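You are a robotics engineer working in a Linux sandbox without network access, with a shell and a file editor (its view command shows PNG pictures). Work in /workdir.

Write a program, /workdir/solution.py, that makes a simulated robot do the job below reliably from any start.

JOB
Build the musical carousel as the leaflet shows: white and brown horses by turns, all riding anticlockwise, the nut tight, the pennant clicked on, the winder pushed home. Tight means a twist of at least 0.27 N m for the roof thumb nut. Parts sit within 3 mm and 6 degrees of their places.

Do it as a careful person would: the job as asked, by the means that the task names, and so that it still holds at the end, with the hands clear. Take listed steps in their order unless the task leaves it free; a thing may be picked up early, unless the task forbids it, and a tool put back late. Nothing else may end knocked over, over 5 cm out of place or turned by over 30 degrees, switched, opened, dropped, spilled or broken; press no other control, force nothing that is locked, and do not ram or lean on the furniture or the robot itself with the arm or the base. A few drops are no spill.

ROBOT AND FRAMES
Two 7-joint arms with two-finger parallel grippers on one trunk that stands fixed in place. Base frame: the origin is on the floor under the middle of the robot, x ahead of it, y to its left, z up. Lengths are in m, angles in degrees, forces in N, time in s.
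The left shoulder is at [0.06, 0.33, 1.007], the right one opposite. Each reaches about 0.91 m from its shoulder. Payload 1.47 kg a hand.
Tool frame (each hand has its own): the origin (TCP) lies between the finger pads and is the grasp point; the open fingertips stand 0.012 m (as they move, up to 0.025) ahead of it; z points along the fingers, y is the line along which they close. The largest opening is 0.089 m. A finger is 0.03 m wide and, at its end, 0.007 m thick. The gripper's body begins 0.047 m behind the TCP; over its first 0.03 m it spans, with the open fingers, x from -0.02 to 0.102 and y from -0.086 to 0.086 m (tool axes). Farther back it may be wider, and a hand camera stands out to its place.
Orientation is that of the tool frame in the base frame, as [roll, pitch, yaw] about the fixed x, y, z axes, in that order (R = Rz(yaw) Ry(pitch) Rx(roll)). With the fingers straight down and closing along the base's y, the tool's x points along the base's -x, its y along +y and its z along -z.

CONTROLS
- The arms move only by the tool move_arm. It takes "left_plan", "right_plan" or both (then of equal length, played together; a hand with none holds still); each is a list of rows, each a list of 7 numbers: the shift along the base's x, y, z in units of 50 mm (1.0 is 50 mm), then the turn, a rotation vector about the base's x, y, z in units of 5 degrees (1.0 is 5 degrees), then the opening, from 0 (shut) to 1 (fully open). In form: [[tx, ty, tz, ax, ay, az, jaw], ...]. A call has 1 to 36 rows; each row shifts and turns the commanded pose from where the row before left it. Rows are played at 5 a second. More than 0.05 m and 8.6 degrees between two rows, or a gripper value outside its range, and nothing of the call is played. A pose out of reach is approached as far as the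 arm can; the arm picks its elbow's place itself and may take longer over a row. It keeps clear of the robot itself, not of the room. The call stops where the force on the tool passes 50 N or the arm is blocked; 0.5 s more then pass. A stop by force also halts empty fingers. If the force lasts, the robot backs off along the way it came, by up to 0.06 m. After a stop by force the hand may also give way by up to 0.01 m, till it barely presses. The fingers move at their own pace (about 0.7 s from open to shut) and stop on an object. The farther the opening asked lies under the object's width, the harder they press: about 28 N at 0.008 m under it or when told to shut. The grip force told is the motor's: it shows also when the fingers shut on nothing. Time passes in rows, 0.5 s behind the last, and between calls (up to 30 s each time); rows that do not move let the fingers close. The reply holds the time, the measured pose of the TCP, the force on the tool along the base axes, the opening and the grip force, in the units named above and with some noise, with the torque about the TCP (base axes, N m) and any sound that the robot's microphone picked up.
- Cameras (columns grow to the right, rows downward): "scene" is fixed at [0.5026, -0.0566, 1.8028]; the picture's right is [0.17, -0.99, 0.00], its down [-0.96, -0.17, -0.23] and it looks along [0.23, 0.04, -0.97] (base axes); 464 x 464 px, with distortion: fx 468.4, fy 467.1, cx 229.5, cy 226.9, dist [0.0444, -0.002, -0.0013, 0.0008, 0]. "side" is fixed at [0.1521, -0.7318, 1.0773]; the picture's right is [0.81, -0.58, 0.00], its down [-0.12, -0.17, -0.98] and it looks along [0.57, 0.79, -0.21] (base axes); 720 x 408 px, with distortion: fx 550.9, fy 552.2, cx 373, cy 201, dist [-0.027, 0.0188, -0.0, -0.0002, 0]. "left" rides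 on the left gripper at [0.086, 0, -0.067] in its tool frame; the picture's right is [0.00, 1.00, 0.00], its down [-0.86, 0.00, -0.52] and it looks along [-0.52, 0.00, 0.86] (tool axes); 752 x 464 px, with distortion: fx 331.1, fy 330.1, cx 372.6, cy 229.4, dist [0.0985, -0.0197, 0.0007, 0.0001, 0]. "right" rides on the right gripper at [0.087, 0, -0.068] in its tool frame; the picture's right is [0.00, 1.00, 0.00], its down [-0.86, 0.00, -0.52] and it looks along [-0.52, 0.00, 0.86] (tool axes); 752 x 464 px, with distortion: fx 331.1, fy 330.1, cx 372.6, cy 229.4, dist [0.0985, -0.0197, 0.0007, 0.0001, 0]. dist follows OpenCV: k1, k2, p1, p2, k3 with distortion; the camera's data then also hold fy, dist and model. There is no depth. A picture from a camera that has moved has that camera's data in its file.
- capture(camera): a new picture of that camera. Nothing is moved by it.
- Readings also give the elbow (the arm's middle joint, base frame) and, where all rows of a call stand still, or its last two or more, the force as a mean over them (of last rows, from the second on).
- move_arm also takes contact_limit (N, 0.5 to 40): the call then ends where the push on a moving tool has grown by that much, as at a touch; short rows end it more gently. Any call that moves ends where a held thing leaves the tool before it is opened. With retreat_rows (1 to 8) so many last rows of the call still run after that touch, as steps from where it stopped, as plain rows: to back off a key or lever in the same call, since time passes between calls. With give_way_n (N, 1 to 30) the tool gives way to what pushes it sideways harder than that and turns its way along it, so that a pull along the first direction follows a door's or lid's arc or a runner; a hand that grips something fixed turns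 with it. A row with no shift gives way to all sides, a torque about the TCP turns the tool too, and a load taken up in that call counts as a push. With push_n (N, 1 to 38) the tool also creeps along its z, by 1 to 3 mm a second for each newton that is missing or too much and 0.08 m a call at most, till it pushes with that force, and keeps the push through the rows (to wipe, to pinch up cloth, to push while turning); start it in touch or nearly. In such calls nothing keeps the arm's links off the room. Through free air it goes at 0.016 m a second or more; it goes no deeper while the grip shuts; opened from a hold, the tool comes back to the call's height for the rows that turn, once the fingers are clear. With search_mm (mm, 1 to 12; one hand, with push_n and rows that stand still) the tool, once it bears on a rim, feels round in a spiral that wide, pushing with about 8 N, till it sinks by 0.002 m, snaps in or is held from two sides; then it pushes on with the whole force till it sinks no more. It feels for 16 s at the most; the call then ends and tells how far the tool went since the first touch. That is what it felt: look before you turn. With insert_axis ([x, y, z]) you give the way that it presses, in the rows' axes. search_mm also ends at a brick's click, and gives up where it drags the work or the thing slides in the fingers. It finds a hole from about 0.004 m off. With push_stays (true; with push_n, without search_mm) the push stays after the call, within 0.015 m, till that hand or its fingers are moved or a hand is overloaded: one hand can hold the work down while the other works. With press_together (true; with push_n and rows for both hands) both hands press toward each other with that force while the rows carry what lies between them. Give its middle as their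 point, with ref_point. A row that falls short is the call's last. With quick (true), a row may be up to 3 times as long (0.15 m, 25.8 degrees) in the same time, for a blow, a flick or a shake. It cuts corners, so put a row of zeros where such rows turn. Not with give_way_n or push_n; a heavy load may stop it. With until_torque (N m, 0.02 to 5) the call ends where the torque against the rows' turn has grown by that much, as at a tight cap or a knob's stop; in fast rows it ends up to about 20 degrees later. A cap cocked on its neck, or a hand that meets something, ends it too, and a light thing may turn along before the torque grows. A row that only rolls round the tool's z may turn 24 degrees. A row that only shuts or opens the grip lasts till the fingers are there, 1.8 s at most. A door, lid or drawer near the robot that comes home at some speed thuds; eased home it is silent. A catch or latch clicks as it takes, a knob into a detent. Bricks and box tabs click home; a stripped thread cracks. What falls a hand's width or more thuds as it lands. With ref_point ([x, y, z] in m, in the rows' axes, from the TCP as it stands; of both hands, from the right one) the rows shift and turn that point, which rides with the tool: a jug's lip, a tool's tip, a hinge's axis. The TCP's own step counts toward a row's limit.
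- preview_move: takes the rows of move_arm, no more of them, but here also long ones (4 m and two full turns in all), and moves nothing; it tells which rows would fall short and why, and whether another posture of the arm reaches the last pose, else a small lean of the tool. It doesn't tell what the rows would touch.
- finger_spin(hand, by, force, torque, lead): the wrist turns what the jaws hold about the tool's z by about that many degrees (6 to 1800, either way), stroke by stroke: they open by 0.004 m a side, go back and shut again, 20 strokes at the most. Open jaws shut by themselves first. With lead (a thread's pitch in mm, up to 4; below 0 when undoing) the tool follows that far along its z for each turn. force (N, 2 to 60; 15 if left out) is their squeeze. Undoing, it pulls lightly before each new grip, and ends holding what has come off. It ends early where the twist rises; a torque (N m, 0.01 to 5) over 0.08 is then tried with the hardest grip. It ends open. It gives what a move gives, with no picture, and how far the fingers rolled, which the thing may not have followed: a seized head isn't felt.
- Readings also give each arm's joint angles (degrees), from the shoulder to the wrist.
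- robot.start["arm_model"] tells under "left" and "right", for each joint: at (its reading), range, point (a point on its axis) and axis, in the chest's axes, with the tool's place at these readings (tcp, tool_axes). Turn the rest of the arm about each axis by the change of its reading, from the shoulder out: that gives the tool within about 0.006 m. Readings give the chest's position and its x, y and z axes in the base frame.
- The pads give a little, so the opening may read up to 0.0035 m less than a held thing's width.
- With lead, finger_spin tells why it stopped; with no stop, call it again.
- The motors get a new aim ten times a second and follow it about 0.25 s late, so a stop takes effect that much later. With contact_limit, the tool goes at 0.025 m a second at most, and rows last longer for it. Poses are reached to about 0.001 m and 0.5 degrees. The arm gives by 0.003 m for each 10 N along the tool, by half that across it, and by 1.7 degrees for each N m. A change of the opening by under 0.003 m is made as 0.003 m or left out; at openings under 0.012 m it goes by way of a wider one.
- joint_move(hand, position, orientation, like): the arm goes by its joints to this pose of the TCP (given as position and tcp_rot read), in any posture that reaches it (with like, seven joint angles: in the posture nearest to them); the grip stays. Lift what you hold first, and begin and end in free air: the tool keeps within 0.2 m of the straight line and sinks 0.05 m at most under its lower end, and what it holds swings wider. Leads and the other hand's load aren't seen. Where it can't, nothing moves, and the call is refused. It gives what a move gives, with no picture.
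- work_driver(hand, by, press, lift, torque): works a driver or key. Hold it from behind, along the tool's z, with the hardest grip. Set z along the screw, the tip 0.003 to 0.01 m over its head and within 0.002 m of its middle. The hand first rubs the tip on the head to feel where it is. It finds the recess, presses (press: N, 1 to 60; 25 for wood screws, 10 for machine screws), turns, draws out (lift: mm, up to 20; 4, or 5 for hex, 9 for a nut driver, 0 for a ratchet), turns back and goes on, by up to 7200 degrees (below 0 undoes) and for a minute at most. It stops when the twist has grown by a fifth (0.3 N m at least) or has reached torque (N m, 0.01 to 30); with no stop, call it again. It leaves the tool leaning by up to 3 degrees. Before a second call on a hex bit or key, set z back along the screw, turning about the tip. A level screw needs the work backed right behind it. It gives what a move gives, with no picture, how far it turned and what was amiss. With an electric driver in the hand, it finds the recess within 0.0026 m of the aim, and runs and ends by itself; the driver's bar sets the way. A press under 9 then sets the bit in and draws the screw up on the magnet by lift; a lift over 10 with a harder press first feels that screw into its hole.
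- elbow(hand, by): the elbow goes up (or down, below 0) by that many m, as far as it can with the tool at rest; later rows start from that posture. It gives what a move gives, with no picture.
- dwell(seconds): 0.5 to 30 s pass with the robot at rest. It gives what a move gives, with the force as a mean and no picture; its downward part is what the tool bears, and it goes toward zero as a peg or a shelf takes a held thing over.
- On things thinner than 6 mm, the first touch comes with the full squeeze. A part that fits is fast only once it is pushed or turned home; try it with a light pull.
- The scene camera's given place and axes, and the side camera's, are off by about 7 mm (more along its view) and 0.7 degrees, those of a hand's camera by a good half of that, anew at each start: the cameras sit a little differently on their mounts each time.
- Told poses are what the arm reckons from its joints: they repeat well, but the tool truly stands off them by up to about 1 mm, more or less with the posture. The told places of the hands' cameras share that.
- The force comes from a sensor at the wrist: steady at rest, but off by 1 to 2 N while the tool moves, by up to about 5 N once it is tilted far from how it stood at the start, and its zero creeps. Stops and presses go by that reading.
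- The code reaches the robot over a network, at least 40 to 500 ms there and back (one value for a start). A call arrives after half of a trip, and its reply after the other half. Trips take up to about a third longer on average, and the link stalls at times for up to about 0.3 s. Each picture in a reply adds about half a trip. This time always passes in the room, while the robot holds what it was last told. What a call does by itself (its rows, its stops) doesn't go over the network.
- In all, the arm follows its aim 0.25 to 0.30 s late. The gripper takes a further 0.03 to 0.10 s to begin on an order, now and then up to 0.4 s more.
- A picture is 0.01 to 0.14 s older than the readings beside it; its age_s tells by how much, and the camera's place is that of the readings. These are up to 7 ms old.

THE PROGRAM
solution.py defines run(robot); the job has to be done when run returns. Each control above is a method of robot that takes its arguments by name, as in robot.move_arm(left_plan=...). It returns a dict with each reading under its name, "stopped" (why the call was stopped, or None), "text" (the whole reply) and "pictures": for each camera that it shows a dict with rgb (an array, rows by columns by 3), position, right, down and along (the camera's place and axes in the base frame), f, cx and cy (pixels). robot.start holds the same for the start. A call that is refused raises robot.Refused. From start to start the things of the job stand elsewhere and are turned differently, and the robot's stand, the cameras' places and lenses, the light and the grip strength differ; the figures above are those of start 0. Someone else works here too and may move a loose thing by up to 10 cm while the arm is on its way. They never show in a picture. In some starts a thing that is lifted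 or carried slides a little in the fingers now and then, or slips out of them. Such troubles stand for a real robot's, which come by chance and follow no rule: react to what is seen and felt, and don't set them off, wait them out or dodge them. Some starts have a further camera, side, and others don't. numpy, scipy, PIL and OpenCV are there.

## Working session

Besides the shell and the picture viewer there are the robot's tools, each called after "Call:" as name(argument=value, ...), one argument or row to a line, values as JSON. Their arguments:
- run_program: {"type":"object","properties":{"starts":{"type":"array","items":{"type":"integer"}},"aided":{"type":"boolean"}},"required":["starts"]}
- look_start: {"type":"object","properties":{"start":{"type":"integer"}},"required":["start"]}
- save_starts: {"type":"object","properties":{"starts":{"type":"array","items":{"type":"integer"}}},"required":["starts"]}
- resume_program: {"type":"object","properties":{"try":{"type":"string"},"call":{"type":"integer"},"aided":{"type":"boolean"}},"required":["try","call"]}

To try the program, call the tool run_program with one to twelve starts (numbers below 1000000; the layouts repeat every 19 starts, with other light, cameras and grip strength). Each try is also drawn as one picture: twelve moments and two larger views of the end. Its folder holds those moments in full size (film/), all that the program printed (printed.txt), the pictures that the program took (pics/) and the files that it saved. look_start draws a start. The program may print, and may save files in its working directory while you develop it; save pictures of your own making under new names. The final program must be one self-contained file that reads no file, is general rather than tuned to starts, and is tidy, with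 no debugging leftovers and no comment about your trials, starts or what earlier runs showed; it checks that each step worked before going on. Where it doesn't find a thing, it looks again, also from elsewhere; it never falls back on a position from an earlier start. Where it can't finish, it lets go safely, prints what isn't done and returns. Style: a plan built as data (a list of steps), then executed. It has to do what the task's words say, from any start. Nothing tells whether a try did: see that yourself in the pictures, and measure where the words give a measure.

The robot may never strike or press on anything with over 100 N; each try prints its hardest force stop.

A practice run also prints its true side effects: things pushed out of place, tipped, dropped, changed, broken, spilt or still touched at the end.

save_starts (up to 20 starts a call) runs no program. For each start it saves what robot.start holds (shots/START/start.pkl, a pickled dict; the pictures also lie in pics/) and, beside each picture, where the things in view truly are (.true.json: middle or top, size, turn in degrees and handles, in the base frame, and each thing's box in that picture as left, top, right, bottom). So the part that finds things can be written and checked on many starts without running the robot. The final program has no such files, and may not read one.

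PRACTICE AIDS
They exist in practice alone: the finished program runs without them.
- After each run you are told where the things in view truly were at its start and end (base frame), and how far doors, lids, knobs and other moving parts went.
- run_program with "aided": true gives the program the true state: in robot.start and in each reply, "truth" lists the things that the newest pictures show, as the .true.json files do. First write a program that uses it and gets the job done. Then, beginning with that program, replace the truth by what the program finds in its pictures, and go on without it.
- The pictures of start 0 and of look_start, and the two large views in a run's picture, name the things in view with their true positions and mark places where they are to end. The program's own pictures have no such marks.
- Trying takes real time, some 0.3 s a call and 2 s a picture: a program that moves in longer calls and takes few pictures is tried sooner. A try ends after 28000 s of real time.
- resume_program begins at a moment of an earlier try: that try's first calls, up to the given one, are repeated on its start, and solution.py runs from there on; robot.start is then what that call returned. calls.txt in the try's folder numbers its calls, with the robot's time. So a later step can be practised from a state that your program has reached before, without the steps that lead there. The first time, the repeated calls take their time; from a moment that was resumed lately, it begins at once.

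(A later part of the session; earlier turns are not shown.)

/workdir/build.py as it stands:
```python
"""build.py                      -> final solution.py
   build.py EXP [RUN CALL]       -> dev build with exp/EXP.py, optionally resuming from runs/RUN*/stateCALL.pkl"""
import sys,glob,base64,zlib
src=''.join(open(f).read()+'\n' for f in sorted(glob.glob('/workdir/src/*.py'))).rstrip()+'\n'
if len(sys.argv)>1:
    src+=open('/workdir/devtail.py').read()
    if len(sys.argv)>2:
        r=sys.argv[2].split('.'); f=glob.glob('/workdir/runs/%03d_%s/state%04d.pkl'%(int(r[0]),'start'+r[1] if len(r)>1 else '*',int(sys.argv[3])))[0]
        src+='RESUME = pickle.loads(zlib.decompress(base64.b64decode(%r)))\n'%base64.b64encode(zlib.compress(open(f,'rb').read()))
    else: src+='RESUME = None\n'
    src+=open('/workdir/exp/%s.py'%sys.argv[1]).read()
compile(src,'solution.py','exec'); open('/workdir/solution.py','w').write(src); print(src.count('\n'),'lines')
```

```bash
cd /workdir && cat src/y_plan.py src/z_run.py devtail.py exp/full.py; cat t6.py st.sh lg.sh fin.py
```

```text
# ---------------------------------------------------------------- the plan

def on_spindle(height, yaw=0):
    return shift(z=height * MM) @ turn(z=yaw), SPINDLE_TOP / MM - height


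def in_socket(angle):
    """A horse's seat: seen from above, it heads anticlockwise round the platform."""
    return turn(z=angle) @ shift(SOCKET_RADIUS, 0, 4 * MM) @ turn(z=90), 12.3


def by_hub(height, tilts, inset=0):
    return grips(23.5, (0, 0, height), range(0, 360, 30), tilts, inset)


BY_KNOB = [grip for height, tilt, inset in ((68, 20, 8), (68, 30, 4), (68, 40, 0), (69, 45, 0), (70, 50, 0),
                                            (76, 20, 8), (76, 35, 2), (76, 50, 0))
           for grip in grips(11.8, (0, 0, height), ALL_ROUND, (tilt, -tilt), inset, cost=(height - 68) / 3)]
BY_WINGS = [grip for x, z, tilt in ((27, -9, 8), (26, -10, 16), (24, -11, 25), (21.5, -11, 35))
            for grip in grips(28, (x, 0, z), [180], [tilt])]
IN_BUSH = shift(73.6 * MM, 0, 24 * MM)
HOLD_WINDER = Step(Task.grasp, "winder", "drum", IN_BUSH, 0, BY_WINGS, way=(1, 0, 0))
PLAN = [
    Step(Task.set_in, "movement", "drum", shift(29.6 * MM, 0, 12 * MM), 7,
         grips(39.5, (3, 0, 11), (0, 180), (20, 25, 30, 35), play=(14, 5))),
    Step(Task.push_home, "winder", "drum", IN_BUSH, 18, BY_WINGS, way=(1, 0, 0)),
    Step(Task.set_in, "cover", "drum", *on_spindle(40), by_hub(5.7, [40])),
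    Step(Task.set_in, "platform", "drum", *on_spindle(55, yaw=-90), by_hub(6.5, [40])),
    Step(Task.mount, "first brown horse", "platform", *in_socket(90), BY_KNOB),
    Step(Task.mount, "first white horse", "platform", *in_socket(0), BY_KNOB, wheel=90),
    Step(Task.mount, "second white horse", "platform", *in_socket(180), BY_KNOB),
    Step(Task.mount, "second brown horse", "platform", *in_socket(270), BY_KNOB),
    Step(Task.set_in, "column", "drum", *on_spindle(73),
         grips(25.5, (0, 0, 68), range(0, 360, 30), (30, 35, 40), inset=1)),
    Step(Task.set_in, "roof", "drum", *on_spindle(159), by_hub(27, (30, 40), inset=1)),
    Step(Task.screw_on, "nut", "drum", *on_spindle(200), by_hub(2, [-25], inset=6)),
    Step(Task.tighten, "nut", "drum", shift(z=200 * MM), 0, by_hub(-2, [-60], inset=-10)),
    Step(Task.set_in, "pennant", "drum", shift(z=217.3 * MM), 6.7, grips(12.8, (0, 0, 1), ALL_ROUND, (25, 35), inset=2)),
    Step(Task.click_on, "pennant", "drum", shift(z=216 * MM), 0,
         grips(5, (0, 0, 16.5), (0, 180), (25, 30, 35, 40), play=(12, 12))),
    Step(Task.level, "winder", "drum", IN_BUSH, 0, grips(14, (24, 0, 2.2), [180], [32], play=(0, 0))),
]
LEEWAYS = (0.75, 0.8, 0.9, 1, 1, 1)


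def carry_out(bench, step):
    """Does a step; after a mishap it takes stock and begins the step anew."""
    for tries, leeway in enumerate(LEEWAYS, 1):
        task = Task(bench, step, leeway)
        try:
            return step.action(task)
        except Trouble as trouble:
            checkpoint("trouble")
            with suppress(Trouble):
                task.give_up()
            if tries == len(LEEWAYS):
                raise
            print(f"Once more, since {trouble}.")
            if not isinstance(trouble, Shortfall):
                bench.stand_back()
                bench.review()


def run(robot):
    bench, to_do = Bench(robot), list(PLAN)
    try:
        bench.survey(); bench.left = len(to_do); checkpoint("surveyed")
        for step in PLAN:
            try:
                carry_out(bench, step)
                to_do = [other for other in to_do if other is not step]; bench.left -= 1; checkpoint("done")
            except Shortfall as shortfall:
                print(f"Going on, though {shortfall}.")
    except (Trouble, robot.Refused) as trouble:
        print(f"Stopped, since {trouble}.")
    print(f"Not done: {', '.join(map(str, to_do))}." if to_do else "The carousel is built.")
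    bench.stand_back()

# ======================================================================= DEV ONLY
import pickle, sys, time, base64, zlib, traceback
np.set_printoptions(precision=2, suppress=True, linewidth=200)
def fmt(T): return '[%.2f %.2f %.2f | %.2f %.2f yaw %.2f]' % (*(T[:3, 3] * 1000), *rotvec(T @ turn(z=-yaw_of(T)))[:2], yaw_of(T))
class Spy:
    def __init__(s, robot, calls=0):
        s.robot, s.start, s.Refused, s.calls, s.truth = robot, dict(robot.start), robot.Refused, calls, {}; s.last = s.start
    def __getattr__(s, name):
        if name.startswith('__'): raise AttributeError(name)
        def call(**k):
            try: r = getattr(s.robot, name)(**k)
            except s.Refused as e:
                log('   REFUSED', name, e); raise
            s.calls += 1
            if name == 'capture':
                log('  #%d capture %s' % (s.calls, k['camera']))
                if 'truth' in r: s.truth = r['truth']
                return r
            if name == 'preview_move':
                log('  #%d preview %s' % (s.calls, r['text'])); return r
            s.last = r
            hs = [h for h in ('left', 'right') if h + '_plan' in k or k.get('hand') == h] or ['left', 'right']
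            opt = {a: (np.round(b, 3).tolist() if not isinstance(b, (str, bool)) else b) for a, b in k.items() if not a.endswith('_plan') and a not in ('like', 'position', 'orientation', 'hand')}
            for h in hs:
                log('  #%d %s %s n%d %s t%.0f p%s r%s F%s%s T%s w%.1f g%.0f q%s%s' % (s.calls, name[:5], h[0], len(k.get(h + '_plan', [])), opt or '', r['time'], np.array(r[h + '_position']) * 1000, np.array(r[h + '_tcp_rot']), np.array(r[h + '_force']),
                    ' M%s' % np.array(r[h + '_mean force']) if h + '_mean force' in r else '', np.array(r[h + '_ft_torque']), r[h + '_width'] * 1000, r[h + '_grip_force'], np.array(r[h + '_joint angles']).round().astype(int), ' STOP ' + str(r['stopped']).split('; the commanded pose now lies')[0].replace('the force on the tool changed by as much as was asked', 'touch') if r['stopped'] else ''))
            for l in r['text'].split('\n'):
                if not l.startswith(('time', 'left_', 'right_', 'chest', 'truth')) and 'joints allow' not in l and 'stops so far' not in l and l.strip() and l.strip() not in str(r['stopped']): log('       |', l)
            return r
        return call
_LOG = None
def log(*a):
    global _LOG
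    if _LOG is None: _LOG = open('log.txt', 'w')
    _LOG.write(' '.join(' '.join(str(x).split()) if isinstance(x, np.ndarray) else str(x) for x in a).replace('[ ', '[').replace('  ', ' ').replace('  ', ' ') + '\n'); _LOG.flush()
_print = print
def print(*a): log('PRINT', *a); _print(*a)
DEV = {}
_view_init = View.__init__
def _vi(self, picture, camera, fingers=(), told=None):
    _view_init(self, picture, camera, fingers, told)
    b = DEV.get('bench'); self.number = DEV['spy'].calls
    if b is None: return
    side = next((h.side for h in b.hands if h.camera is camera), 'scene')
    pic = {k: v for k, v in picture.items() if k != 'rgb'}
    pickle.dump(dict(pic=pic, png=cv2.imencode('.png', np.asarray(picture['rgb'], np.uint8))[1], side=side, state=state_of(b), truth=DEV['spy'].truth), open('view%04d.pkl' % self.number, 'wb'))
View.__init__ = _vi
_bench_init = Bench.__init__
def _bi(self, robot):
    _bench_init(self, robot); DEV['bench'] = self
    if RESUME: restore(self, RESUME)
Bench.__init__ = _bi
def plain(o): return {k: v for k, v in vars(o).items() if isinstance(v, (np.ndarray, float, int, bool, str, type(None), np.floating, np.bool_)) and k not in ('surface', 'stand', 'period', 'rest', 'held')}
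def state_of(b):
    return dict(calls=DEV['spy'].calls, model={k: DEV['spy'].start[k] for k in ('arm_model', 'chest position', 'chest axes')},
                readings={k: v for k, v in DEV['spy'].last.items() if k not in ('pictures', 'truth', 'arm_model')},
                board=b.board.pose, overhead=vars(b.overhead).copy(), parts={n: dict(plain(p), parent=p.parent and getattr(p.parent, 'name', None) or p.parent and p.parent.side) for n, p in b.parts.items()},
                stands=[(s.name, s.solids is HOLDER, s.pose) for s in b.stands], bench=plain(b),
                hands=[dict(camera=vars(h.camera).copy(), plain=plain(h), held=h.held and h.held.name) for h in b.hands])
def restore(b, st):
    b.board.pose = b.leaflet.pose = st['board']; vars(b.overhead).update(st['overhead']); vars(b).update(st['bench'])
    for n, p in st['parts'].items():
        p = dict(p)
        if 'pose' in p: p['local'] = p.pop('pose')
        vars(b.parts[n]).update(p); b.parts[n].parent = {**b.parts, 'left': b.hands[0], 'right': b.hands[1], None: None}[p.get('parent')]
    b.stands = [Body(n, HOLDER if k else REST, p) for n, k, p in st['stands']]
    for h, d in zip(b.hands, st['hands']):
        vars(h.camera).update(d['camera']); vars(h).update(d['plain']); h.held = d['held'] and b.parts[d['held']]
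def checkpoint(tag):
    st = state_of(DEV['bench']); st['tag'] = tag
    pickle.dump(st, open('state%04d.pkl' % st['calls'], 'wb')); log('CHECKPOINT', st['calls'], tag, 'cpu %.0f' % time.process_time())
def begin(robot):
    spy = DEV['spy'] = Spy(robot, RESUME['calls'] if RESUME else 0)
    if RESUME: spy.start = {**RESUME['readings'], **{k: v for k, v in spy.start.items() if v is not None}, **RESUME['model']}; spy.last = spy.start
    return spy
def truth(*words):
    T = DEV['spy'].truth; T = T if isinstance(T, list) else T.get('things', [])
    log('TRUTH', *['%s %s yaw %s tilt %s z%s;' % (x['name'], x['centre'], x['yaw'], x['tilt'], x['foot_top_z']) for x in T if any(w in x['name'] for w in words)])
def guarded(f):
    def run(robot):
        try: f(robot)
        except Exception: log(traceback.format_exc()[-700:]); _print('EXCEPTION')
    return run
def near(*parts):
    T = DEV['spy'].truth
    for p in parts:
        c = apply(p.pose, (p.surface.min(0) + p.surface.max(0)) / 2); key = p.name.split()[-1]
        xs = [x for x in T if x['name'].endswith(key)]
        if xs:
            x = min(xs, key=lambda x: norm(c - x['centre']))
            log('TRUE', p.name, x['centre'], 'off', (np.array(x['centre']) - c) * 1000, 'yaw', x['yaw'], 'believed %.1f' % yaw_of(p.pose), 'tilt', x['tilt'], x['foot_top_z'])
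def scores(b, views):
    out = []
    for p in b.parts.values():
        m = edge_marks(views, p, b.things) if p.pose is not None else []
        if len(m) > 5: out.append('%s %d/%d' % (''.join(w[0] for w in p.name.split()[:-1]) + p.name.split()[-1][:3], 100 * m.mean(), len(m)))
    return ' '.join(out)
_run = run
@guarded
def run(robot):
    spy = begin(robot)
    if RESUME:
        Bench.survey = lambda self: None
        PLAN[:] = PLAN[len(PLAN) - RESUME['bench']['left']:]
    _run(spy); log('END cpu %.0f' % time.process_time())
from off import *
import off
def surveyed(run):
    ns=view_numbers(run); b=load_view(run,ns[0]).bench
    vs=[load_view(run,n,b) for n in ns[:11]]
    for h in b.hands: h.swing=lambda g:None
    b.look_down=lambda: vs[0]; b.tour=lambda look: vs[1:]
    t=time.time(); b.survey(); print(run,'%.1fs'%(time.time()-t),fmt(b.board.pose),*[fmt(c.mount) for c in (b.hands[0].camera,b.hands[1].camera)])
    pickle.dump((b.board.pose,{n:p.pose for n,p in b.parts.items()},[(s.solids is HOLDER,s.pose) for s in b.stands],[vars(c) for c in (b.hands[0].camera,b.hands[1].camera,b.overhead)]),open('v/sv%s.pkl'%run,'wb'))
    return b,vs
def cached(run):
    ns=view_numbers(run); b=load_view(run,ns[0]).bench
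    vs=[load_view(run,n,b) for n in ns[:11]]
    b.board.pose,P,S,C=pickle.load(open('v/sv%s.pkl'%run,'rb'))
    b.leaflet.pose=b.board.pose
    for n in P: b.parts[n].pose=P[n]
    b.stands=[Body('stand',HOLDER if k else REST,p) for k,p in S]
    for c,d in zip((b.hands[0].camera,b.hands[1].camera,b.overhead),C): vars(c).update(d)
    return b,vs
if __name__=='__main__':
  for run in sys.argv[1:]:
    b,vs=surveyed(run)
    print('   ',*['%s %s;'%(n[:1]+n.split()[1][0] if 'horse' in n else n[:4],'NONE' if p.pose is None else '%.1f %.1f %.0f %.2f'%(*(inv(b.board.pose)@p.pose)[:2,3]*1000,wrap(yaw_of(inv(b.board.pose)@p.pose),p.period or 1),agreement(vs[1:],p,b.things))) for n,p in b.parts.items()])
#!/bin/bash
# st.sh RUN [pattern]: grep all starts of a run
for d in /workdir/runs/$(printf %03d $1)_start*; do echo "== ${d##*_}"; grep -E "${2:-PRINT|FOUND|Error|TWISTS|END|REFUSED}" $d/log.txt | cut -c1-${W:-150}; done
#!/bin/bash
# lg.sh RUN[.START] [from-pattern]: compact log
r=${1%%.*}; s=${1#*.}; [ "$s" = "$1" ] && s='*'
sed -n "/${2:-.}/,\$p" /workdir/runs/$(printf %03d $r)_start$s/log.txt | sed 's/ q\[[^]]*\]//; s/ r\[[^]]*\]//; s/move_ //; s/contact_limit/cl/' | sed 's/ F\[[^]]*\] M/ M/' | grep -v ' capture ' | cut -c1-${W:-230}
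"""fin.py RUN: last true poses of the parts relative to the drum (aided runs)"""
from off import *
def final(run,upto=1e9):
    last={}
    for n in [n for n in view_numbers(run) if n<=upto][-14:]:
        T=pickle.load(open(rdir(run)+'/view%04d.pkl'%n,'rb'))['truth']
        d=[t for t in T if t['name']=='carousel drum']
        if not d: continue
        d=d[0]; K=shift(*d['centre'][:2],0.749)@turn(z=d['yaw'])@shift(-0.00145)
        for x in T:
            c=apply(inv(K),x['centre'])*1000; k=x['name'].split()[-1]
            if k in('board','leaflet','drum'): continue
            if k=='horse': k=x['name'][0]+'h%d'%(round(np.degrees(np.arctan2(c[1],c[0]))/90)%4*90 if norm(c[:2])<70 else -1)
            last[k]='%s(%.0f %.0f %.0f y%.0f t%d)'%(k[:5],*c,wrap(x['yaw']-d['yaw']),x['tilt'])
    return ' '.join(last[k] for k in sorted(last))
if __name__=='__main__':
  for d in sorted(glob.glob('runs/%03d_start*'%int(sys.argv[1]))):
    s=d.split('start')[-1]
    for u in sys.argv[2:] or [1e9]: print(s,final('%s.%s'%(sys.argv[1],s),int(u)))
```

```bash
cd /workdir && (timeout 500 python t6.py 32.7 32.3 > /tmp/a.txt 2>&1 & timeout 500 python t6.py 32.4 32.9 > /tmp/b.txt 2>&1; wait); cat /tmp/a.txt /tmp/b.txt | cut -c1-420; df -h /workdir | tail -1; du -sh runs
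```

```text
32.7 15.3s [710.45 0.06 749.03 | 0.00 0.00 yaw -90.11] [0.19 1.79 4.34 | 0.13 0.05 yaw 0.38] [-1.97 0.22 6.25 | 0.38 0.01 yaw 0.30]
    drum 0.1 -0.1 0 0.82; cove -280.2 69.8 0 0.84; plat -283.2 -90.3 0 0.82; roof 275.2 60.0 0 0.88; colu 285.1 -64.9 0 0.60; move -165.2 -125.2 0 0.67; fw 134.8 -130.0 -0 0.71; sw 315.9 -130.0 -0 0.73; fb 180.1 -65.2 -0 0.68; sb 225.0 -130.1 -1 0.68; wind -164.5 -50.0 -0 0.61; nut -90.2 -130.0 0 0.88; penn 39.8 -130.2 1 0.72;
32.3 14.9s [710.09 0.06 748.47 | 0.00 0.00 yaw -90.09] [1.09 -0.90 -0.14 | 0.04 0.22 yaw 0.06] [0.82 2.38 -5.00 | -0.20 -0.44 yaw -0.13]
    drum 0.2 -0.2 0 0.79; cove -280.2 70.0 -0 0.84; plat -282.9 -90.2 0 0.80; roof 275.0 59.9 0 0.88; colu 285.0 -64.6 -0 0.55; move -164.9 -125.4 0 0.68; fw 314.9 -130.0 0 0.80; sw 134.8 -130.0 0 0.73; fb 179.3 -65.0 0 0.67; sb 224.8 -130.5 0 0.65; wind -164.2 -50.3 -0 0.66; nut -90.0 -130.3 -0 0.81; penn 39.7 -130.2 2 0.77;
32.4 15.2s [706.33 -16.00 748.46 | 0.00 0.00 yaw -91.24] [0.67 2.85 14.09 | -0.59 0.15 yaw -0.58] [3.88 -0.84 1.60 | -0.23 -0.21 yaw -0.26]
    drum -0.2 -0.2 0 0.82; cove -280.1 69.8 0 0.83; plat -283.1 -90.3 0 0.77; roof 275.0 59.7 0 0.87; colu 284.3 -65.5 0 0.66; move -165.2 -125.5 -1 0.64; fw 315.1 -130.6 -0 0.82; sw 134.7 -130.3 0 0.77; fb 179.7 -65.2 -0 0.76; sb 224.8 -130.4 -0 0.76; wind -164.1 -50.2 -1 0.63; nut -90.0 -130.2 0 0.81; penn 39.9 -130.3 1 0.75;
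32.9 15.5s [706.54 -6.09 748.36 | 0.00 0.00 yaw -91.71] [-1.72 5.04 2.81 | -0.34 -0.09 yaw -0.07] [1.71 -3.98 -1.14 | 0.22 0.42 yaw 0.12]
    drum 0.1 -0.1 -0 0.86; cove -280.5 70.3 0 0.86; plat -283.4 -90.1 -0 0.82; roof 275.1 60.0 0 0.90; colu 285.3 -64.7 0 0.58; move -165.4 -125.4 -0 0.73; fw 315.2 -130.2 0 0.85; sw 135.1 -130.4 0 0.78; fb 179.8 -65.1 -0 0.75; sb 224.9 -130.4 -0 0.73; wind -164.5 -50.1 -1 0.68; nut -90.1 -130.3 0 0.86; penn 39.8 -130.3 2 0.80;
/dev/vda        252G  2.7G   79G   4% /
1.2G	runs
```

```bash
cd /workdir && python build.py full
```

```text
1844 lines
```

Call:
run_program(
  starts=[1,3,5,7,10,12,13,14,16,17,21,23],
  aided=true,
)

```text
start 1: the program ran to its end; ended at 1431 s after 745 calls; force stops 0; side effects: none; picture: runs/033_start1/film.png
truly, at the start (base frame, m): carousel drum middle [0.707, 0.003, 0.854], turned -90.0 degrees; music movement middle [0.582, 0.17, 0.762], turned -90.0 degrees; drum cover middle [0.777, 0.284, 0.756], turned -90.0 degrees; carousel platform middle [0.617, 0.288, 0.758], turned -90.0 degrees; white carousel horse middle [0.578, -0.133, 0.797], turned -90.0 degrees; brown carousel horse middle [0.578, -0.223, 0.797], turned -90.0 degrees; white carousel horse middle [0.578, -0.313, 0.797], turned -90.0 degrees; brown carousel horse middle [0.643, -0.178, 0.797], turned -90.0 degrees; mirror column middle [0.641, -0.281, 0.792], turned -90.0 degrees; carousel roof middle [0.766, -0.271, 0.769], turned -90.0 degrees; carousel winder middle [0.657, 0.169, 0.764], turned -90.0 degrees; roof thumb nut middle [0.577, 0.095, 0.761], turned -90.0 degrees; carousel pennant middle [0.577, -0.042, 0.768], turned -90.0 degrees
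truly, at the end (base frame, m): carousel drum middle [0.711, 0.012, 0.854], turned -90.0 degrees; music movement middle [0.712, -0.017, 0.774], turned -90.0 degrees; drum cover middle [0.711, 0.013, 0.796], turned -90.0 degrees; carousel platform middle [0.711, 0.013, 0.813], turned 2.0 degrees; white carousel horse middle [0.708, 0.059, 0.856], turned -175.0 degrees; brown carousel horse middle [0.666, 0.01, 0.856], turned -90.0 degrees; white carousel horse middle [0.715, -0.032, 0.856], turned -1.0 degrees; brown carousel horse middle [0.757, 0.016, 0.856], turned 87.0 degrees; mirror column middle [0.711, 0.013, 0.865], turned -90.0 degrees; carousel roof middle [0.711, 0.013, 0.928], turned -129.0 degrees; carousel winder middle [0.712, -0.065, 0.772], turned -90.0 degrees; roof thumb nut middle [0.711, 0.013, 0.961], turned -80.0 degrees; carousel pennant middle [0.711, 0.007, 0.985], turned -90.0 degrees
Once more, since the winder sits 3.9 mm and 2 degrees off.
Once more, since the winder sits 3.9 mm and 3 degrees off.
Once more, since the winder sits 4.1 mm and 2 degrees off.
Once more, since the winder sits 3.9 mm and 2 degrees off.
Once more, since the winder sits 4.8 mm and 3 degrees off.
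Going on, though the winder sits 4.6 mm and 3 degrees off.
Not done: level the winder.

start 3: the program ran to its end; ended at 841 s after 332 calls; force stops 0; side effects: none; picture: runs/033_start3/film.png
truly, at the start (base frame, m): carousel drum middle [0.71, -0.002, 0.854], turned -90.0 degrees; music movement middle [0.585, 0.165, 0.762], turned -90.0 degrees; drum cover middle [0.78, 0.28, 0.756], turned -90.0 degrees; carousel platform middle [0.62, 0.283, 0.758], turned -90.0 degrees; white carousel horse middle [0.581, -0.137, 0.797], turned -90.0 degrees; brown carousel horse middle [0.581, -0.227, 0.797], turned -90.0 degrees; white carousel horse middle [0.581, -0.317, 0.797], turned -90.0 degrees; brown carousel horse middle [0.646, -0.182, 0.797], turned -90.0 degrees; mirror column middle [0.645, -0.285, 0.792], turned -90.0 degrees; carousel roof middle [0.77, -0.275, 0.769], turned -90.0 degrees; carousel winder middle [0.66, 0.164, 0.764], turned -90.0 degrees; roof thumb nut middle [0.58, 0.09, 0.761], turned -90.0 degrees; carousel pennant middle [0.58, -0.047, 0.768], turned -90.0 degrees; carousel project board middle [0.71, 0.0, 0.751], turned -90.0 degrees
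truly, at the end (base frame, m): carousel drum middle [0.71, -0.001, 0.854], turned -90.0 degrees; music movement middle [0.71, -0.029, 0.774], turned -91.0 degrees; drum cover middle [0.71, 0.0, 0.796], turned -89.0 degrees; carousel platform middle [0.71, 0.001, 0.814], turned 1.0 degrees; white carousel horse middle [0.582, -0.139, 0.797], turned -90.0 degrees; brown carousel horse middle [0.582, -0.229, 0.797], turned -90.0 degrees; white carousel horse middle [0.715, -0.046, 0.855], turned 12.0 degrees; brown carousel horse middle [0.758, -0.001, 0.855], turned 91.0 degrees; mirror column middle [0.645, -0.285, 0.792], turned -90.0 degrees; carousel roof middle [0.77, -0.275, 0.769], turned -90.0 degrees; carousel winder middle [0.71, -0.073, 0.773], turned -90.0 degrees; roof thumb nut middle [0.58, 0.09, 0.761], turned -90.0 degrees; carousel pennant middle [0.58, -0.047, 0.768], turned -90.0 degrees
Once more, since the movement slipped out of the fingers.
Once more, since the first white horse sits 1.3 mm and 11 degrees off.
Once more, since no hand can take the first white horse and set it in.
Once more, since no hand can take the first white horse and set it in.
Once more, since no hand can take the first white horse and set it in.
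Once more, since no hand can take the first white horse and set it in.
Stopped, since no hand can take the first white horse and set it in.
Not done: mount the first white horse, mount the second white horse, mount the second brown horse, set in the column, set in the roof, screw on the nut, tighten the nut, set in the pennant, click on the pennant, level the winder.

start 5: the program ran to its end; ended at 183 s after 64 calls; force stops 0; side effects: none; picture: runs/033_start5/film.png
truly, at the start (base frame, m): carousel drum middle [0.71, -0.002, 0.854], turned -90.0 degrees; music movement middle [0.585, 0.165, 0.762], turned -90.0 degrees; drum cover middle [0.78, 0.28, 0.756], turned -90.0 degrees; carousel platform middle [0.62, 0.283, 0.758], turned -90.0 degrees; white carousel horse middle [0.581, -0.137, 0.797], turned -90.0 degrees; brown carousel horse middle [0.581, -0.227, 0.797], turned -90.0 degrees; white carousel horse middle [0.581, -0.317, 0.797], turned -90.0 degrees; brown carousel horse middle [0.646, -0.182, 0.797], turned -90.0 degrees; mirror column middle [0.645, -0.285, 0.792], turned -90.0 degrees; carousel roof middle [0.77, -0.275, 0.769], turned -90.0 degrees; carousel winder middle [0.66, 0.164, 0.764], turned -90.0 degrees; roof thumb nut middle [0.58, 0.09, 0.761], turned -90.0 degrees; carousel pennant middle [0.58, -0.047, 0.768], turned -90.0 degrees
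truly, at the end (base frame, m): carousel drum middle [0.71, -0.002, 0.854], turned -90.0 degrees; music movement middle [0.597, 0.133, 0.762], turned 86.0 degrees; drum cover middle [0.78, 0.28, 0.756], turned -90.0 degrees; carousel platform middle [0.62, 0.283, 0.758], turned -90.0 degrees; white carousel horse middle [0.581, -0.137, 0.797], turned -90.0 degrees; brown carousel horse middle [0.581, -0.227, 0.797], turned -90.0 degrees; white carousel horse middle [0.581, -0.317, 0.797], turned -90.0 degrees; brown carousel horse middle [0.646, -0.182, 0.797], turned -90.0 degrees; mirror column middle [0.645, -0.285, 0.792], turned -90.0 degrees; carousel roof middle [0.77, -0.275, 0.769], turned -90.0 degrees; carousel winder middle [0.66, 0.164, 0.764], turned -90.0 degrees; roof thumb nut middle [0.58, 0.089, 0.761], turned -90.0 degrees; carousel pennant middle [0.58, -0.047, 0.768], turned -90.0 degrees
Once more, since the movement slipped out of the fingers.
Stopped, since the movement is not to be found.
Not done: set in the movement, push home the winder, set in the cover, set in the platform, mount the first brown horse, mount the first white horse, mount the second white horse, mount the second brown horse, set in the column, set in the roof, screw on the nut, tighten the nut, set in the pennant, click on the pennant, level the winder.

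start 7: the program ran to its end; ended at 1222 s after 669 calls; force stops 0; side effects: none; picture: runs/033_start7/film.png
truly, at the start (base frame, m): carousel drum middle [0.71, -0.002, 0.854], turned -90.0 degrees; music movement middle [0.585, 0.165, 0.762], turned -90.0 degrees; drum cover middle [0.78, 0.28, 0.756], turned -90.0 degrees; carousel platform middle [0.62, 0.283, 0.758], turned -90.0 degrees; white carousel horse middle [0.581, -0.137, 0.797], turned -90.0 degrees; brown carousel horse middle [0.581, -0.227, 0.797], turned -90.0 degrees; white carousel horse middle [0.581, -0.317, 0.797], turned -90.0 degrees; brown carousel horse middle [0.646, -0.182, 0.797], turned -90.0 degrees; mirror column middle [0.645, -0.285, 0.792], turned -90.0 degrees; carousel roof middle [0.77, -0.275, 0.769], turned -90.0 degrees; carousel winder middle [0.66, 0.164, 0.764], turned -90.0 degrees; roof thumb nut middle [0.58, 0.09, 0.761], turned -90.0 degrees; carousel pennant middle [0.58, -0.047, 0.768], turned -90.0 degrees
truly, at the end (base frame, m): carousel drum middle [0.712, 0.006, 0.854], turned -89.0 degrees; music movement middle [0.713, -0.022, 0.774], turned -89.0 degrees; drum cover middle [0.713, 0.007, 0.796], turned -89.0 degrees; carousel platform middle [0.712, 0.007, 0.813], turned 1.0 degrees; white carousel horse middle [0.71, 0.052, 0.856], turned -176.0 degrees; brown carousel horse middle [0.669, 0.005, 0.856], turned -90.0 degrees; white carousel horse middle [0.715, -0.038, 0.856], turned 2.0 degrees; brown carousel horse middle [0.757, 0.01, 0.856], turned 86.0 degrees; mirror column middle [0.712, 0.008, 0.865], turned -90.0 degrees; carousel roof middle [0.712, 0.007, 0.928], turned -131.0 degrees; carousel winder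 middle [0.714, -0.066, 0.773], turned -89.0 degrees; roof thumb nut middle [0.712, 0.007, 0.961], turned -81.0 degrees; carousel pennant middle [0.712, 0.001, 0.985], turned -88.0 degrees
The carousel is built.

start 10: the program ran to its end; ended at 1447 s after 728 calls; force stops 0; side effects: none; picture: runs/033_start10/film.png
truly, at the start (base frame, m): carousel drum middle [0.708, 0.017, 0.854], turned -90.0 degrees; music movement middle [0.581, 0.182, 0.762], turned -90.0 degrees; drum cover middle [0.775, 0.299, 0.756], turned -90.0 degrees; carousel platform middle [0.615, 0.301, 0.758], turned -90.0 degrees; white carousel horse middle [0.58, -0.12, 0.797], turned -90.0 degrees; brown carousel horse middle [0.581, -0.21, 0.797], turned -90.0 degrees; white carousel horse middle [0.582, -0.3, 0.797], turned -90.0 degrees; brown carousel horse middle [0.646, -0.164, 0.797], turned -90.0 degrees; mirror column middle [0.645, -0.267, 0.792], turned -90.0 degrees; carousel roof middle [0.77, -0.256, 0.769], turned -90.0 degrees; carousel winder middle [0.656, 0.183, 0.764], turned -90.0 degrees; roof thumb nut middle [0.577, 0.107, 0.761], turned -90.0 degrees; carousel pennant middle [0.578, -0.029, 0.768], turned -90.0 degrees; carousel project board middle [0.708, 0.019, 0.751], turned -90.0 degrees
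truly, at the end (base frame, m): carousel drum middle [0.699, 0.026, 0.854], turned -92.0 degrees; music movement middle [0.699, -0.003, 0.774], turned -92.0 degrees; drum cover middle [0.699, 0.027, 0.796], turned -90.0 degrees; carousel platform middle [0.699, 0.027, 0.813], turned -4.0 degrees; white carousel horse middle [0.701, 0.07, 0.856], turned -179.0 degrees; brown carousel horse middle [0.654, 0.028, 0.856], turned -96.0 degrees; white carousel horse middle [0.698, -0.02, 0.856], turned -7.0 degrees; brown carousel horse middle [0.744, 0.026, 0.856], turned 82.0 degrees; mirror column middle [0.699, 0.027, 0.865], turned -100.0 degrees; carousel roof middle [0.699, 0.027, 0.928], turned -109.0 degrees; carousel winder middle [0.696, -0.046, 0.773], turned -92.0 degrees; roof thumb nut middle [0.699, 0.027, 0.961], turned -83.0 degrees; carousel pennant middle [0.699, 0.02, 0.985], turned -93.0 degrees
The carousel is built.

start 12: the program ran to its end; ended at 1262 s after 596 calls; force stops 0; side effects: none; picture: runs/033_start12/film.png
truly, at the start (base frame, m): carousel drum middle [0.709, 0.016, 0.854], turned -90.0 degrees; music movement middle [0.584, 0.183, 0.762], turned -90.0 degrees; drum cover middle [0.779, 0.298, 0.756], turned -90.0 degrees; carousel platform middle [0.619, 0.301, 0.758], turned -90.0 degrees; white carousel horse middle [0.581, -0.12, 0.797], turned -90.0 degrees; brown carousel horse middle [0.581, -0.21, 0.797], turned -90.0 degrees; white carousel horse middle [0.581, -0.3, 0.797], turned -90.0 degrees; brown carousel horse middle [0.646, -0.164, 0.797], turned -90.0 degrees; mirror column middle [0.645, -0.267, 0.792], turned -90.0 degrees; carousel roof middle [0.77, -0.257, 0.769], turned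 -90.0 degrees; carousel winder middle [0.659, 0.182, 0.764], turned -90.0 degrees; roof thumb nut middle [0.579, 0.108, 0.761], turned -90.0 degrees; carousel pennant middle [0.579, -0.029, 0.768], turned -90.0 degrees
truly, at the end (base frame, m): carousel drum middle [0.709, 0.019, 0.854], turned -86.0 degrees; music movement middle [0.712, -0.009, 0.774], turned -86.0 degrees; drum cover middle [0.71, 0.021, 0.796], turned -87.0 degrees; carousel platform middle [0.71, 0.021, 0.813], turned 3.0 degrees; white carousel horse middle [0.707, 0.066, 0.856], turned -175.0 degrees; brown carousel horse middle [0.665, 0.018, 0.856], turned -86.0 degrees; white carousel horse middle [0.714, -0.024, 0.856], turned 2.0 degrees; brown carousel horse middle [0.754, 0.025, 0.856], turned 91.0 degrees; mirror column middle [0.709, 0.021, 0.865], turned -86.0 degrees; carousel roof middle [0.709, 0.021, 0.928], turned -86.0 degrees; carousel winder middle [0.715, -0.053, 0.772], turned -86.0 degrees; roof thumb nut middle [0.709, 0.021, 0.961], turned -66.0 degrees; carousel pennant middle [0.58, -0.029, 0.768], turned -90.0 degrees
Once more, since the left hand has no free way.
Once more, since the left hand has no free way.
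Once more, since the left hand fell short of its aim.
Once more, since no hand can take the winder and set it in.
Once more, since no hand can take the winder and set it in.
Stopped, since no hand can take the winder and set it in.
Not done: tighten the nut, set in the pennant, click on the pennant, level the winder.

start 13: the program ran to its end; ended at 747 s after 328 calls; force stops 0; side effects: none; picture: runs/033_start13/film.png
truly, at the start (base frame, m): carousel drum middle [0.71, -0.002, 0.854], turned -90.0 degrees; music movement middle [0.585, 0.165, 0.762], turned -90.0 degrees; drum cover middle [0.78, 0.28, 0.756], turned -90.0 degrees; carousel platform middle [0.62, 0.283, 0.758], turned -90.0 degrees; white carousel horse middle [0.581, -0.137, 0.797], turned -90.0 degrees; brown carousel horse middle [0.582, -0.227, 0.797], turned -90.0 degrees; white carousel horse middle [0.581, -0.317, 0.797], turned -90.0 degrees; brown carousel horse middle [0.646, -0.182, 0.797], turned -90.0 degrees; mirror column middle [0.645, -0.285, 0.792], turned -90.0 degrees; carousel roof middle [0.77, -0.275, 0.769], turned -90.0 degrees; carousel winder middle [0.66, 0.165, 0.764], turned -90.0 degrees; roof thumb nut middle [0.58, 0.09, 0.761], turned -90.0 degrees; carousel pennant middle [0.58, -0.047, 0.768], turned -90.0 degrees; carousel project board middle [0.71, 0.0, 0.751], turned -90.0 degrees
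truly, at the end (base frame, m): carousel drum middle [0.711, 0.001, 0.854], turned -90.0 degrees; music movement middle [0.711, -0.028, 0.774], turned -89.0 degrees; drum cover middle [0.711, 0.003, 0.796], turned -90.0 degrees; carousel platform middle [0.711, 0.002, 0.814], turned 2.0 degrees; white carousel horse middle [0.582, -0.139, 0.797], turned -90.0 degrees; brown carousel horse middle [0.758, 0.001, 0.855], turned 90.0 degrees; white carousel horse middle [0.716, -0.044, 0.855], turned 2.0 degrees; brown carousel horse middle [0.647, -0.184, 0.797], turned -90.0 degrees; mirror column middle [0.645, -0.285, 0.792], turned -90.0 degrees; carousel roof middle [0.77, -0.275, 0.769], turned -90.0 degrees; carousel winder middle [0.711, -0.071, 0.773], turned -90.0 degrees; roof thumb nut middle [0.58, 0.09, 0.761], turned -90.0 degrees; carousel pennant middle [0.58, -0.047, 0.768], turned -90.0 degrees
Once more, since the first white horse isn't to be seen in its place.
Once more, since no hand can take the first white horse and set it in.
Once more, since no hand can take the first white horse and set it in.
Once more, since no hand can take the first white horse and set it in.
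Once more, since no hand can take the first white horse and set it in.
Stopped, since no hand can take the first white horse and set it in.
Not done: mount the first white horse, mount the second white horse, mount the second brown horse, set in the column, set in the roof, screw on the nut, tighten the nut, set in the pennant, click on the pennant, level the winder.

start 14: the program ran to its end; ended at 914 s after 456 calls; force stops 1, the hardest at 72 N; side effects: none; picture: runs/033_start14/film.png
truly, at the start (base frame, m): carousel drum middle [0.71, 0.014, 0.854], turned -91.0 degrees; music movement middle [0.588, 0.183, 0.762], turned -91.0 degrees; drum cover middle [0.785, 0.294, 0.756], turned -91.0 degrees; carousel platform middle [0.625, 0.3, 0.758], turned -91.0 degrees; white carousel horse middle [0.579, -0.12, 0.797], turned -91.0 degrees; brown carousel horse middle [0.577, -0.21, 0.797], turned -91.0 degrees; white carousel horse middle [0.575, -0.3, 0.797], turned -91.0 degrees; brown carousel horse middle [0.643, -0.166, 0.797], turned -91.0 degrees; mirror column middle [0.64, -0.268, 0.792], turned -91.0 degrees; carousel roof middle [0.765, -0.261, 0.769], turned -91.0 degrees; carousel winder middle [0.663, 0.181, 0.764], turned -91.0 degrees; roof thumb nut middle [0.582, 0.108, 0.761], turned -91.0 degrees; carousel pennant middle [0.579, -0.029, 0.768], turned -91.0 degrees; carousel project board middle [0.71, 0.015, 0.751], turned -91.0 degrees
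truly, at the end (base frame, m): carousel drum middle [0.621, 0.058, 0.854], turned -85.0 degrees; music movement middle [0.623, 0.03, 0.774], turned -85.0 degrees; drum cover middle [0.62, 0.059, 0.796], turned -85.0 degrees; carousel platform middle [0.62, 0.059, 0.813], turned 6.0 degrees; white carousel horse middle [0.614, 0.104, 0.856], turned -173.0 degrees; brown carousel horse middle [0.578, 0.055, 0.856], turned -86.0 degrees; white carousel horse middle [0.626, 0.015, 0.856], turned 4.0 degrees; brown carousel horse middle [0.665, 0.064, 0.856], turned 95.0 degrees; mirror column middle [0.62, 0.059, 0.865], turned -84.0 degrees; carousel roof middle [0.62, 0.059, 0.928], turned -84.0 degrees; carousel winder middle [0.627, -0.014, 0.772], turned -85.0 degrees; roof thumb nut middle [0.62, 0.059, 0.967], turned -106.0 degrees; carousel pennant middle [0.579, -0.029, 0.768], turned -91.0 degrees
Once more, since the second brown horse sits 0.4 mm and 8 degrees off.
Once more, since the nut doesn't find its way in.
EXCEPTION

start 16: the program ran to its end; ended at 1522 s after 634 calls; force stops 0; side effects: none; picture: runs/033_start16/film.png
truly, at the start (base frame, m): carousel drum middle [0.714, 0.016, 0.854], turned -90.0 degrees; music movement middle [0.59, 0.183, 0.762], turned -90.0 degrees; drum cover middle [0.785, 0.297, 0.756], turned -90.0 degrees; carousel platform middle [0.625, 0.301, 0.758], turned -90.0 degrees; white carousel horse middle [0.586, -0.12, 0.797], turned -90.0 degrees; brown carousel horse middle [0.586, -0.21, 0.797], turned -90.0 degrees; white carousel horse middle [0.585, -0.3, 0.797], turned -90.0 degrees; brown carousel horse middle [0.65, -0.165, 0.797], turned -90.0 degrees; mirror column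 middle [0.649, -0.268, 0.792], turned -90.0 degrees; carousel roof middle [0.774, -0.258, 0.769], turned -90.0 degrees; carousel winder middle [0.665, 0.182, 0.764], turned -90.0 degrees; roof thumb nut middle [0.584, 0.108, 0.761], turned -90.0 degrees; carousel pennant middle [0.584, -0.029, 0.768], turned -90.0 degrees; carousel project board middle [0.714, 0.017, 0.751], turned -90.0 degrees
truly, at the end (base frame, m): carousel drum middle [0.716, 0.018, 0.854], turned -91.0 degrees; music movement middle [0.716, -0.011, 0.774], turned -92.0 degrees; drum cover middle [0.717, 0.019, 0.796], turned -91.0 degrees; carousel platform middle [0.717, 0.019, 0.813], turned -2.0 degrees; white carousel horse middle [0.718, 0.064, 0.856], turned -180.0 degrees; brown carousel horse middle [0.67, 0.02, 0.856], turned -93.0 degrees; white carousel horse middle [0.717, -0.026, 0.856], turned 1.0 degrees; brown carousel horse middle [0.763, 0.019, 0.856], turned 86.0 degrees; mirror column middle [0.716, 0.019, 0.865], turned -91.0 degrees; carousel roof middle [0.716, 0.019, 0.928], turned -92.0 degrees; carousel winder middle [0.715, -0.054, 0.772], turned -91.0 degrees; roof thumb nut middle [0.716, 0.019, 0.961], turned -71.0 degrees; carousel pennant middle [0.584, -0.029, 0.768], turned -90.0 degrees
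Once more, since the left hand fell short of its aim.
Once more, since the left hand fell short of its aim.
Once more, since the left hand fell short of its aim.
Once more, since the left hand fell short of its aim.
Once more, since the left hand fell short of its aim.
Stopped, since the left hand fell short of its aim.
Not done: tighten the nut, set in the pennant, click on the pennant, level the winder.

start 17: the program ran to its end; ended at 757 s after 299 calls; force stops 0; side effects: none; picture: runs/033_start17/film.png
truly, at the start (base frame, m): carousel drum middle [0.701, 0.003, 0.854], turned -92.0 degrees; music movement middle [0.58, 0.173, 0.762], turned -92.0 degrees; drum cover middle [0.778, 0.282, 0.756], turned -92.0 degrees; carousel platform middle [0.618, 0.29, 0.758], turned -92.0 degrees; white carousel horse middle [0.569, -0.129, 0.797], turned -92.0 degrees; brown carousel horse middle [0.566, -0.219, 0.797], turned -92.0 degrees; white carousel horse middle [0.564, -0.309, 0.797], turned -92.0 degrees; brown carousel horse middle [0.632, -0.176, 0.797], turned -92.0 degrees; mirror column middle [0.628, -0.279, 0.792], turned -92.0 degrees; carousel roof middle [0.753, -0.272, 0.769], turned -92.0 degrees; carousel winder middle [0.655, 0.17, 0.764], turned -92.0 degrees; roof thumb nut middle [0.573, 0.098, 0.761], turned -92.0 degrees; carousel pennant middle [0.57, -0.039, 0.768], turned -92.0 degrees; carousel project board middle [0.701, 0.004, 0.751], turned -92.0 degrees
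truly, at the end (base frame, m): carousel drum middle [0.701, 0.006, 0.854], turned -92.0 degrees; music movement middle [0.7, -0.023, 0.774], turned -92.0 degrees; drum cover middle [0.701, 0.007, 0.796], turned -92.0 degrees; carousel platform middle [0.701, 0.007, 0.814], turned 0.0 degrees; white carousel horse middle [0.569, -0.131, 0.797], turned -92.0 degrees; brown carousel horse middle [0.567, -0.22, 0.797], turned -92.0 degrees; white carousel horse middle [0.704, -0.039, 0.855], turned 3.0 degrees; brown carousel horse middle [0.749, 0.004, 0.855], turned 89.0 degrees; mirror column middle [0.628, -0.279, 0.792], turned -92.0 degrees; carousel roof middle [0.753, -0.272, 0.769], turned -92.0 degrees; carousel winder middle [0.698, -0.066, 0.773], turned -92.0 degrees; roof thumb nut middle [0.573, 0.098, 0.761], turned -92.0 degrees; carousel pennant middle [0.57, -0.039, 0.768], turned -92.0 degrees
Once more, since the first white horse sits 0.4 mm and 5 degrees off.
Once more, since no hand can take the first white horse and set it in.
Once more, since no hand can take the first white horse and set it in.
Once more, since no hand can take the first white horse and set it in.
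Once more, since no hand can take the first white horse and set it in.
Stopped, since no hand can take the first white horse and set it in.
Not done: mount the first white horse, mount the second white horse, mount the second brown horse, set in the column, set in the roof, screw on the nut, tighten the nut, set in the pennant, click on the pennant, level the winder.

start 21: the program ran to its end; ended at 93 s after 27 calls; force stops 0; side effects: none; picture: runs/033_start21/film.png
truly, at the start (base frame, m): carousel drum middle [0.704, 0.017, 0.854], turned -92.0 degrees; music movement middle [0.584, 0.188, 0.762], turned -92.0 degrees; drum cover middle [0.782, 0.297, 0.756], turned -92.0 degrees; carousel platform middle [0.622, 0.304, 0.758], turned -92.0 degrees; white carousel horse middle [0.571, -0.114, 0.797], turned -92.0 degrees; brown carousel horse middle [0.569, -0.204, 0.797], turned -92.0 degrees; white carousel horse middle [0.566, -0.294, 0.797], turned -92.0 degrees; brown carousel horse middle [0.635, -0.161, 0.797], turned -92.0 degrees; mirror column middle [0.63, -0.264, 0.792], turned -92.0 degrees; carousel roof middle [0.756, -0.258, 0.769], turned -92.0 degrees; carousel winder middle [0.659, 0.185, 0.764], turned -92.0 degrees; roof thumb nut middle [0.577, 0.113, 0.761], turned -92.0 degrees; carousel pennant middle [0.572, -0.024, 0.768], turned -92.0 degrees; carousel project board middle [0.704, 0.019, 0.751], turned -92.0 degrees
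truly, at the end (base frame, m): carousel drum middle [0.704, 0.017, 0.854], turned -92.0 degrees; music movement middle [0.584, 0.188, 0.762], turned -92.0 degrees; drum cover middle [0.782, 0.297, 0.756], turned -92.0 degrees; carousel platform middle [0.622, 0.304, 0.758], turned -92.0 degrees; white carousel horse middle [0.571, -0.114, 0.797], turned -92.0 degrees; brown carousel horse middle [0.569, -0.204, 0.797], turned -92.0 degrees; white carousel horse middle [0.566, -0.294, 0.797], turned -92.0 degrees; brown carousel horse middle [0.635, -0.161, 0.797], turned -92.0 degrees; mirror column middle [0.63, -0.264, 0.792], turned -92.0 degrees; carousel roof middle [0.756, -0.258, 0.769], turned -92.0 degrees; carousel winder middle [0.659, 0.185, 0.764], turned -92.0 degrees; roof thumb nut middle [0.577, 0.113, 0.761], turned -92.0 degrees; carousel pennant middle [0.572, -0.024, 0.768], turned -92.0 degrees; carousel project board middle [0.704, 0.019, 0.751], turned -92.0 degrees
EXCEPTION

start 23: the program ran to its end; ended at 1912 s after 812 calls; force stops 0; side effects: none; picture: runs/033_start23/film.png
truly, at the start (base frame, m): carousel drum middle [0.706, -0.018, 0.854], turned -91.0 degrees; music movement middle [0.585, 0.151, 0.762], turned -91.0 degrees; drum cover middle [0.782, 0.262, 0.756], turned -91.0 degrees; carousel platform middle [0.622, 0.269, 0.758], turned -91.0 degrees; white carousel horse middle [0.574, -0.151, 0.797], turned -91.0 degrees; brown carousel horse middle [0.572, -0.241, 0.797], turned -91.0 degrees; white carousel horse middle [0.57, -0.331, 0.797], turned -91.0 degrees; brown carousel horse middle [0.638, -0.197, 0.797], turned -91.0 degrees; mirror column middle [0.635, -0.3, 0.792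], turned -91.0 degrees; carousel roof middle [0.76, -0.293, 0.769], turned -91.0 degrees; carousel winder middle [0.66, 0.149, 0.764], turned -91.0 degrees; roof thumb nut middle [0.578, 0.077, 0.761], turned -91.0 degrees; carousel pennant middle [0.575, -0.06, 0.768], turned -91.0 degrees; carousel project board middle [0.706, -0.016, 0.751], turned -91.0 degrees
truly, at the end (base frame, m): carousel drum middle [0.707, -0.009, 0.854], turned -88.0 degrees; music movement middle [0.708, -0.038, 0.774], turned -89.0 degrees; drum cover middle [0.708, -0.007, 0.796], turned -92.0 degrees; carousel platform middle [0.707, -0.007, 0.813], turned -1.0 degrees; white carousel horse middle [0.706, 0.04, 0.856], turned -176.0 degrees; brown carousel horse middle [0.75, -0.006, 0.856], turned 89.0 degrees; white carousel horse middle [0.708, -0.053, 0.856], turned -4.0 degrees; brown carousel horse middle [0.663, -0.008, 0.856], turned -90.0 degrees; mirror column middle [0.707, -0.008, 0.865], turned -88.0 degrees; carousel roof middle [0.707, -0.007, 0.928], turned -130.0 degrees; carousel winder middle [0.71, -0.083, 0.772], turned -87.0 degrees; roof thumb nut middle [0.707, -0.007, 0.961], turned -86.0 degrees; carousel pennant middle [0.575, -0.06, 0.768], turned -91.0 degrees
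Once more, since the cover slipped out of the fingers.
Once more, since the first white horse sticks short of its seat.
Once more, since the second brown horse sits 0.9 mm and 5 degrees off.
Once more, since no hand can take the pennant and set it in.
Once more, since no hand can take the pennant and set it in.
Once more, since no hand can take the pennant and set it in.
Once more, since no hand can take the pennant and set it in.
Once more, since no hand can take the pennant and set it in.
Stopped, since no hand can take the pennant and set it in.
Not done: set in the pennant, click on the pennant, level the winder.
```

```bash
cd /workdir; tail -12 runs/033_start21/log.txt | cut -c1-200; ./st.sh 33 TWISTS
```

```text
 File "solution.py", line 596, in has_gone
 marks = edge_marks(views, body, others)
 File "solution.py", line 581, in edge_marks
 outline = outline_of(view, body, others, 2.5)
 File "solution.py", line 466, in outline_of
 if not view.shows(view.project(apply(body.pose, body.surface[::5]))).any():
         ~~~~~^^^^^^^^^^^^^^^^^^^^^^^^^^^^^^
 File "solution.py", line 44, in apply
 return np.asarray(points) @ pose[:3, :3].T + pose[:3, 3]
        ~~~~^^^^^^^^
TypeError: 'NoneType' object is not subscriptable

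== start1
TWISTS [0. 0.23 0.2 0.27 0.25 0.21 0.2 0.18 0.16 0.27 0.32 0.37 0.41] 27.4
TWISTS [0. 0.11 0.37 0.32 0.38 0.38] 28.3
TWISTS [0. 0.05 0.23 0.24 0.33 0.33 0.25 0.25 0.21 0.19 0.12 0.05 0.23 0.29 0.38] 28.1
TWISTS [0. 0.04 0.11 0.13 0.14 0.19 0.15 0.13 0.14 0.11 0.06 0.08 0.1 0.14 0.11] 28.4
TWISTS [0. 0.11 0.21 0.26 0.36 0.34 0.27 0.23 0.22 0.16 0.16 0.15 0.27 0.23 0.15] 27.5
== start10
TWISTS [0. 0.26 0.29 0.41 0.35] 27.9
TWISTS [0. 0.28 0.19 0.23 0.33 0.3 0.29 0.25 0.18 0.21 0.18 0.21 0.24 0.29 0.44] 27.8
TWISTS [0. 0.07 0.17 0.27 0.31 0.31 0.23 0.13 0.16 0.13 0.13 0.06 0.26 0.34 0.32] 27.6
TWISTS [0. 0.2 0.2 0.26 0.23 0.26 0.26 0.22 0.24 0.16 0.2 0.26 0.32 0.46] 28.0
TWISTS [0. 0.12 0.26 0.28 0.35 0.31 0.26 0.24 0.17 0.2 0.16 0.19 0.28 0.27 0.37] 28.2
== start12
== start13
== start14
== start16
== start17
== start21
== start23
TWISTS [0. 0.18 0.26 0.35 0.4 ] 28.3
TWISTS [0. 0.21 0.22 0.31 0.38 0.42] 27.6
TWISTS [0. 0.14 0.06 0.14 0.26 0.34 0.42] 28.1
TWISTS [0. 0.06 0.07 0.06 0.16 0.15 0.23 0.25 0.24 0.23 0.21 0.22 0.2 0.16 0.18] 27.4
TWISTS [0. 0.14 0.08 0.12 0.23 0.23 0.39 0.39] 27.8
== start3
== start5
== start7
TWISTS [0. 0.11 0.28 0.31 0.24 0.2 0.23 0.15 0.11 0.03 0.22 0.26 0.31 0.34 0.34] 28.1
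TWISTS [0. 0.15 0.22 0.34 0.36 0.31 0.3 0.27 0.19 0.15 0.03 0.07 0.19 0.29 0.29] 27.6
TWISTS [0. 0.16 0.21 0.26 0.34 0.3 0.28 0.16 0.21 0.13 0.1 0.05 0.17 0.26 0.33] 27.5
TWISTS [0. -0.01 0.05 0.03 0. 0.07 0.07 0.09 0.09 -0.01 -0.05 -0.05 -0.06 -0.01 0.02] 28.4
TWISTS [0. 0.12 0.21 0.22 0.25 0.29 0.21 0.18 0.18 0.14 0.1 0.07 0.1 0.19 0.26] 28.0
```

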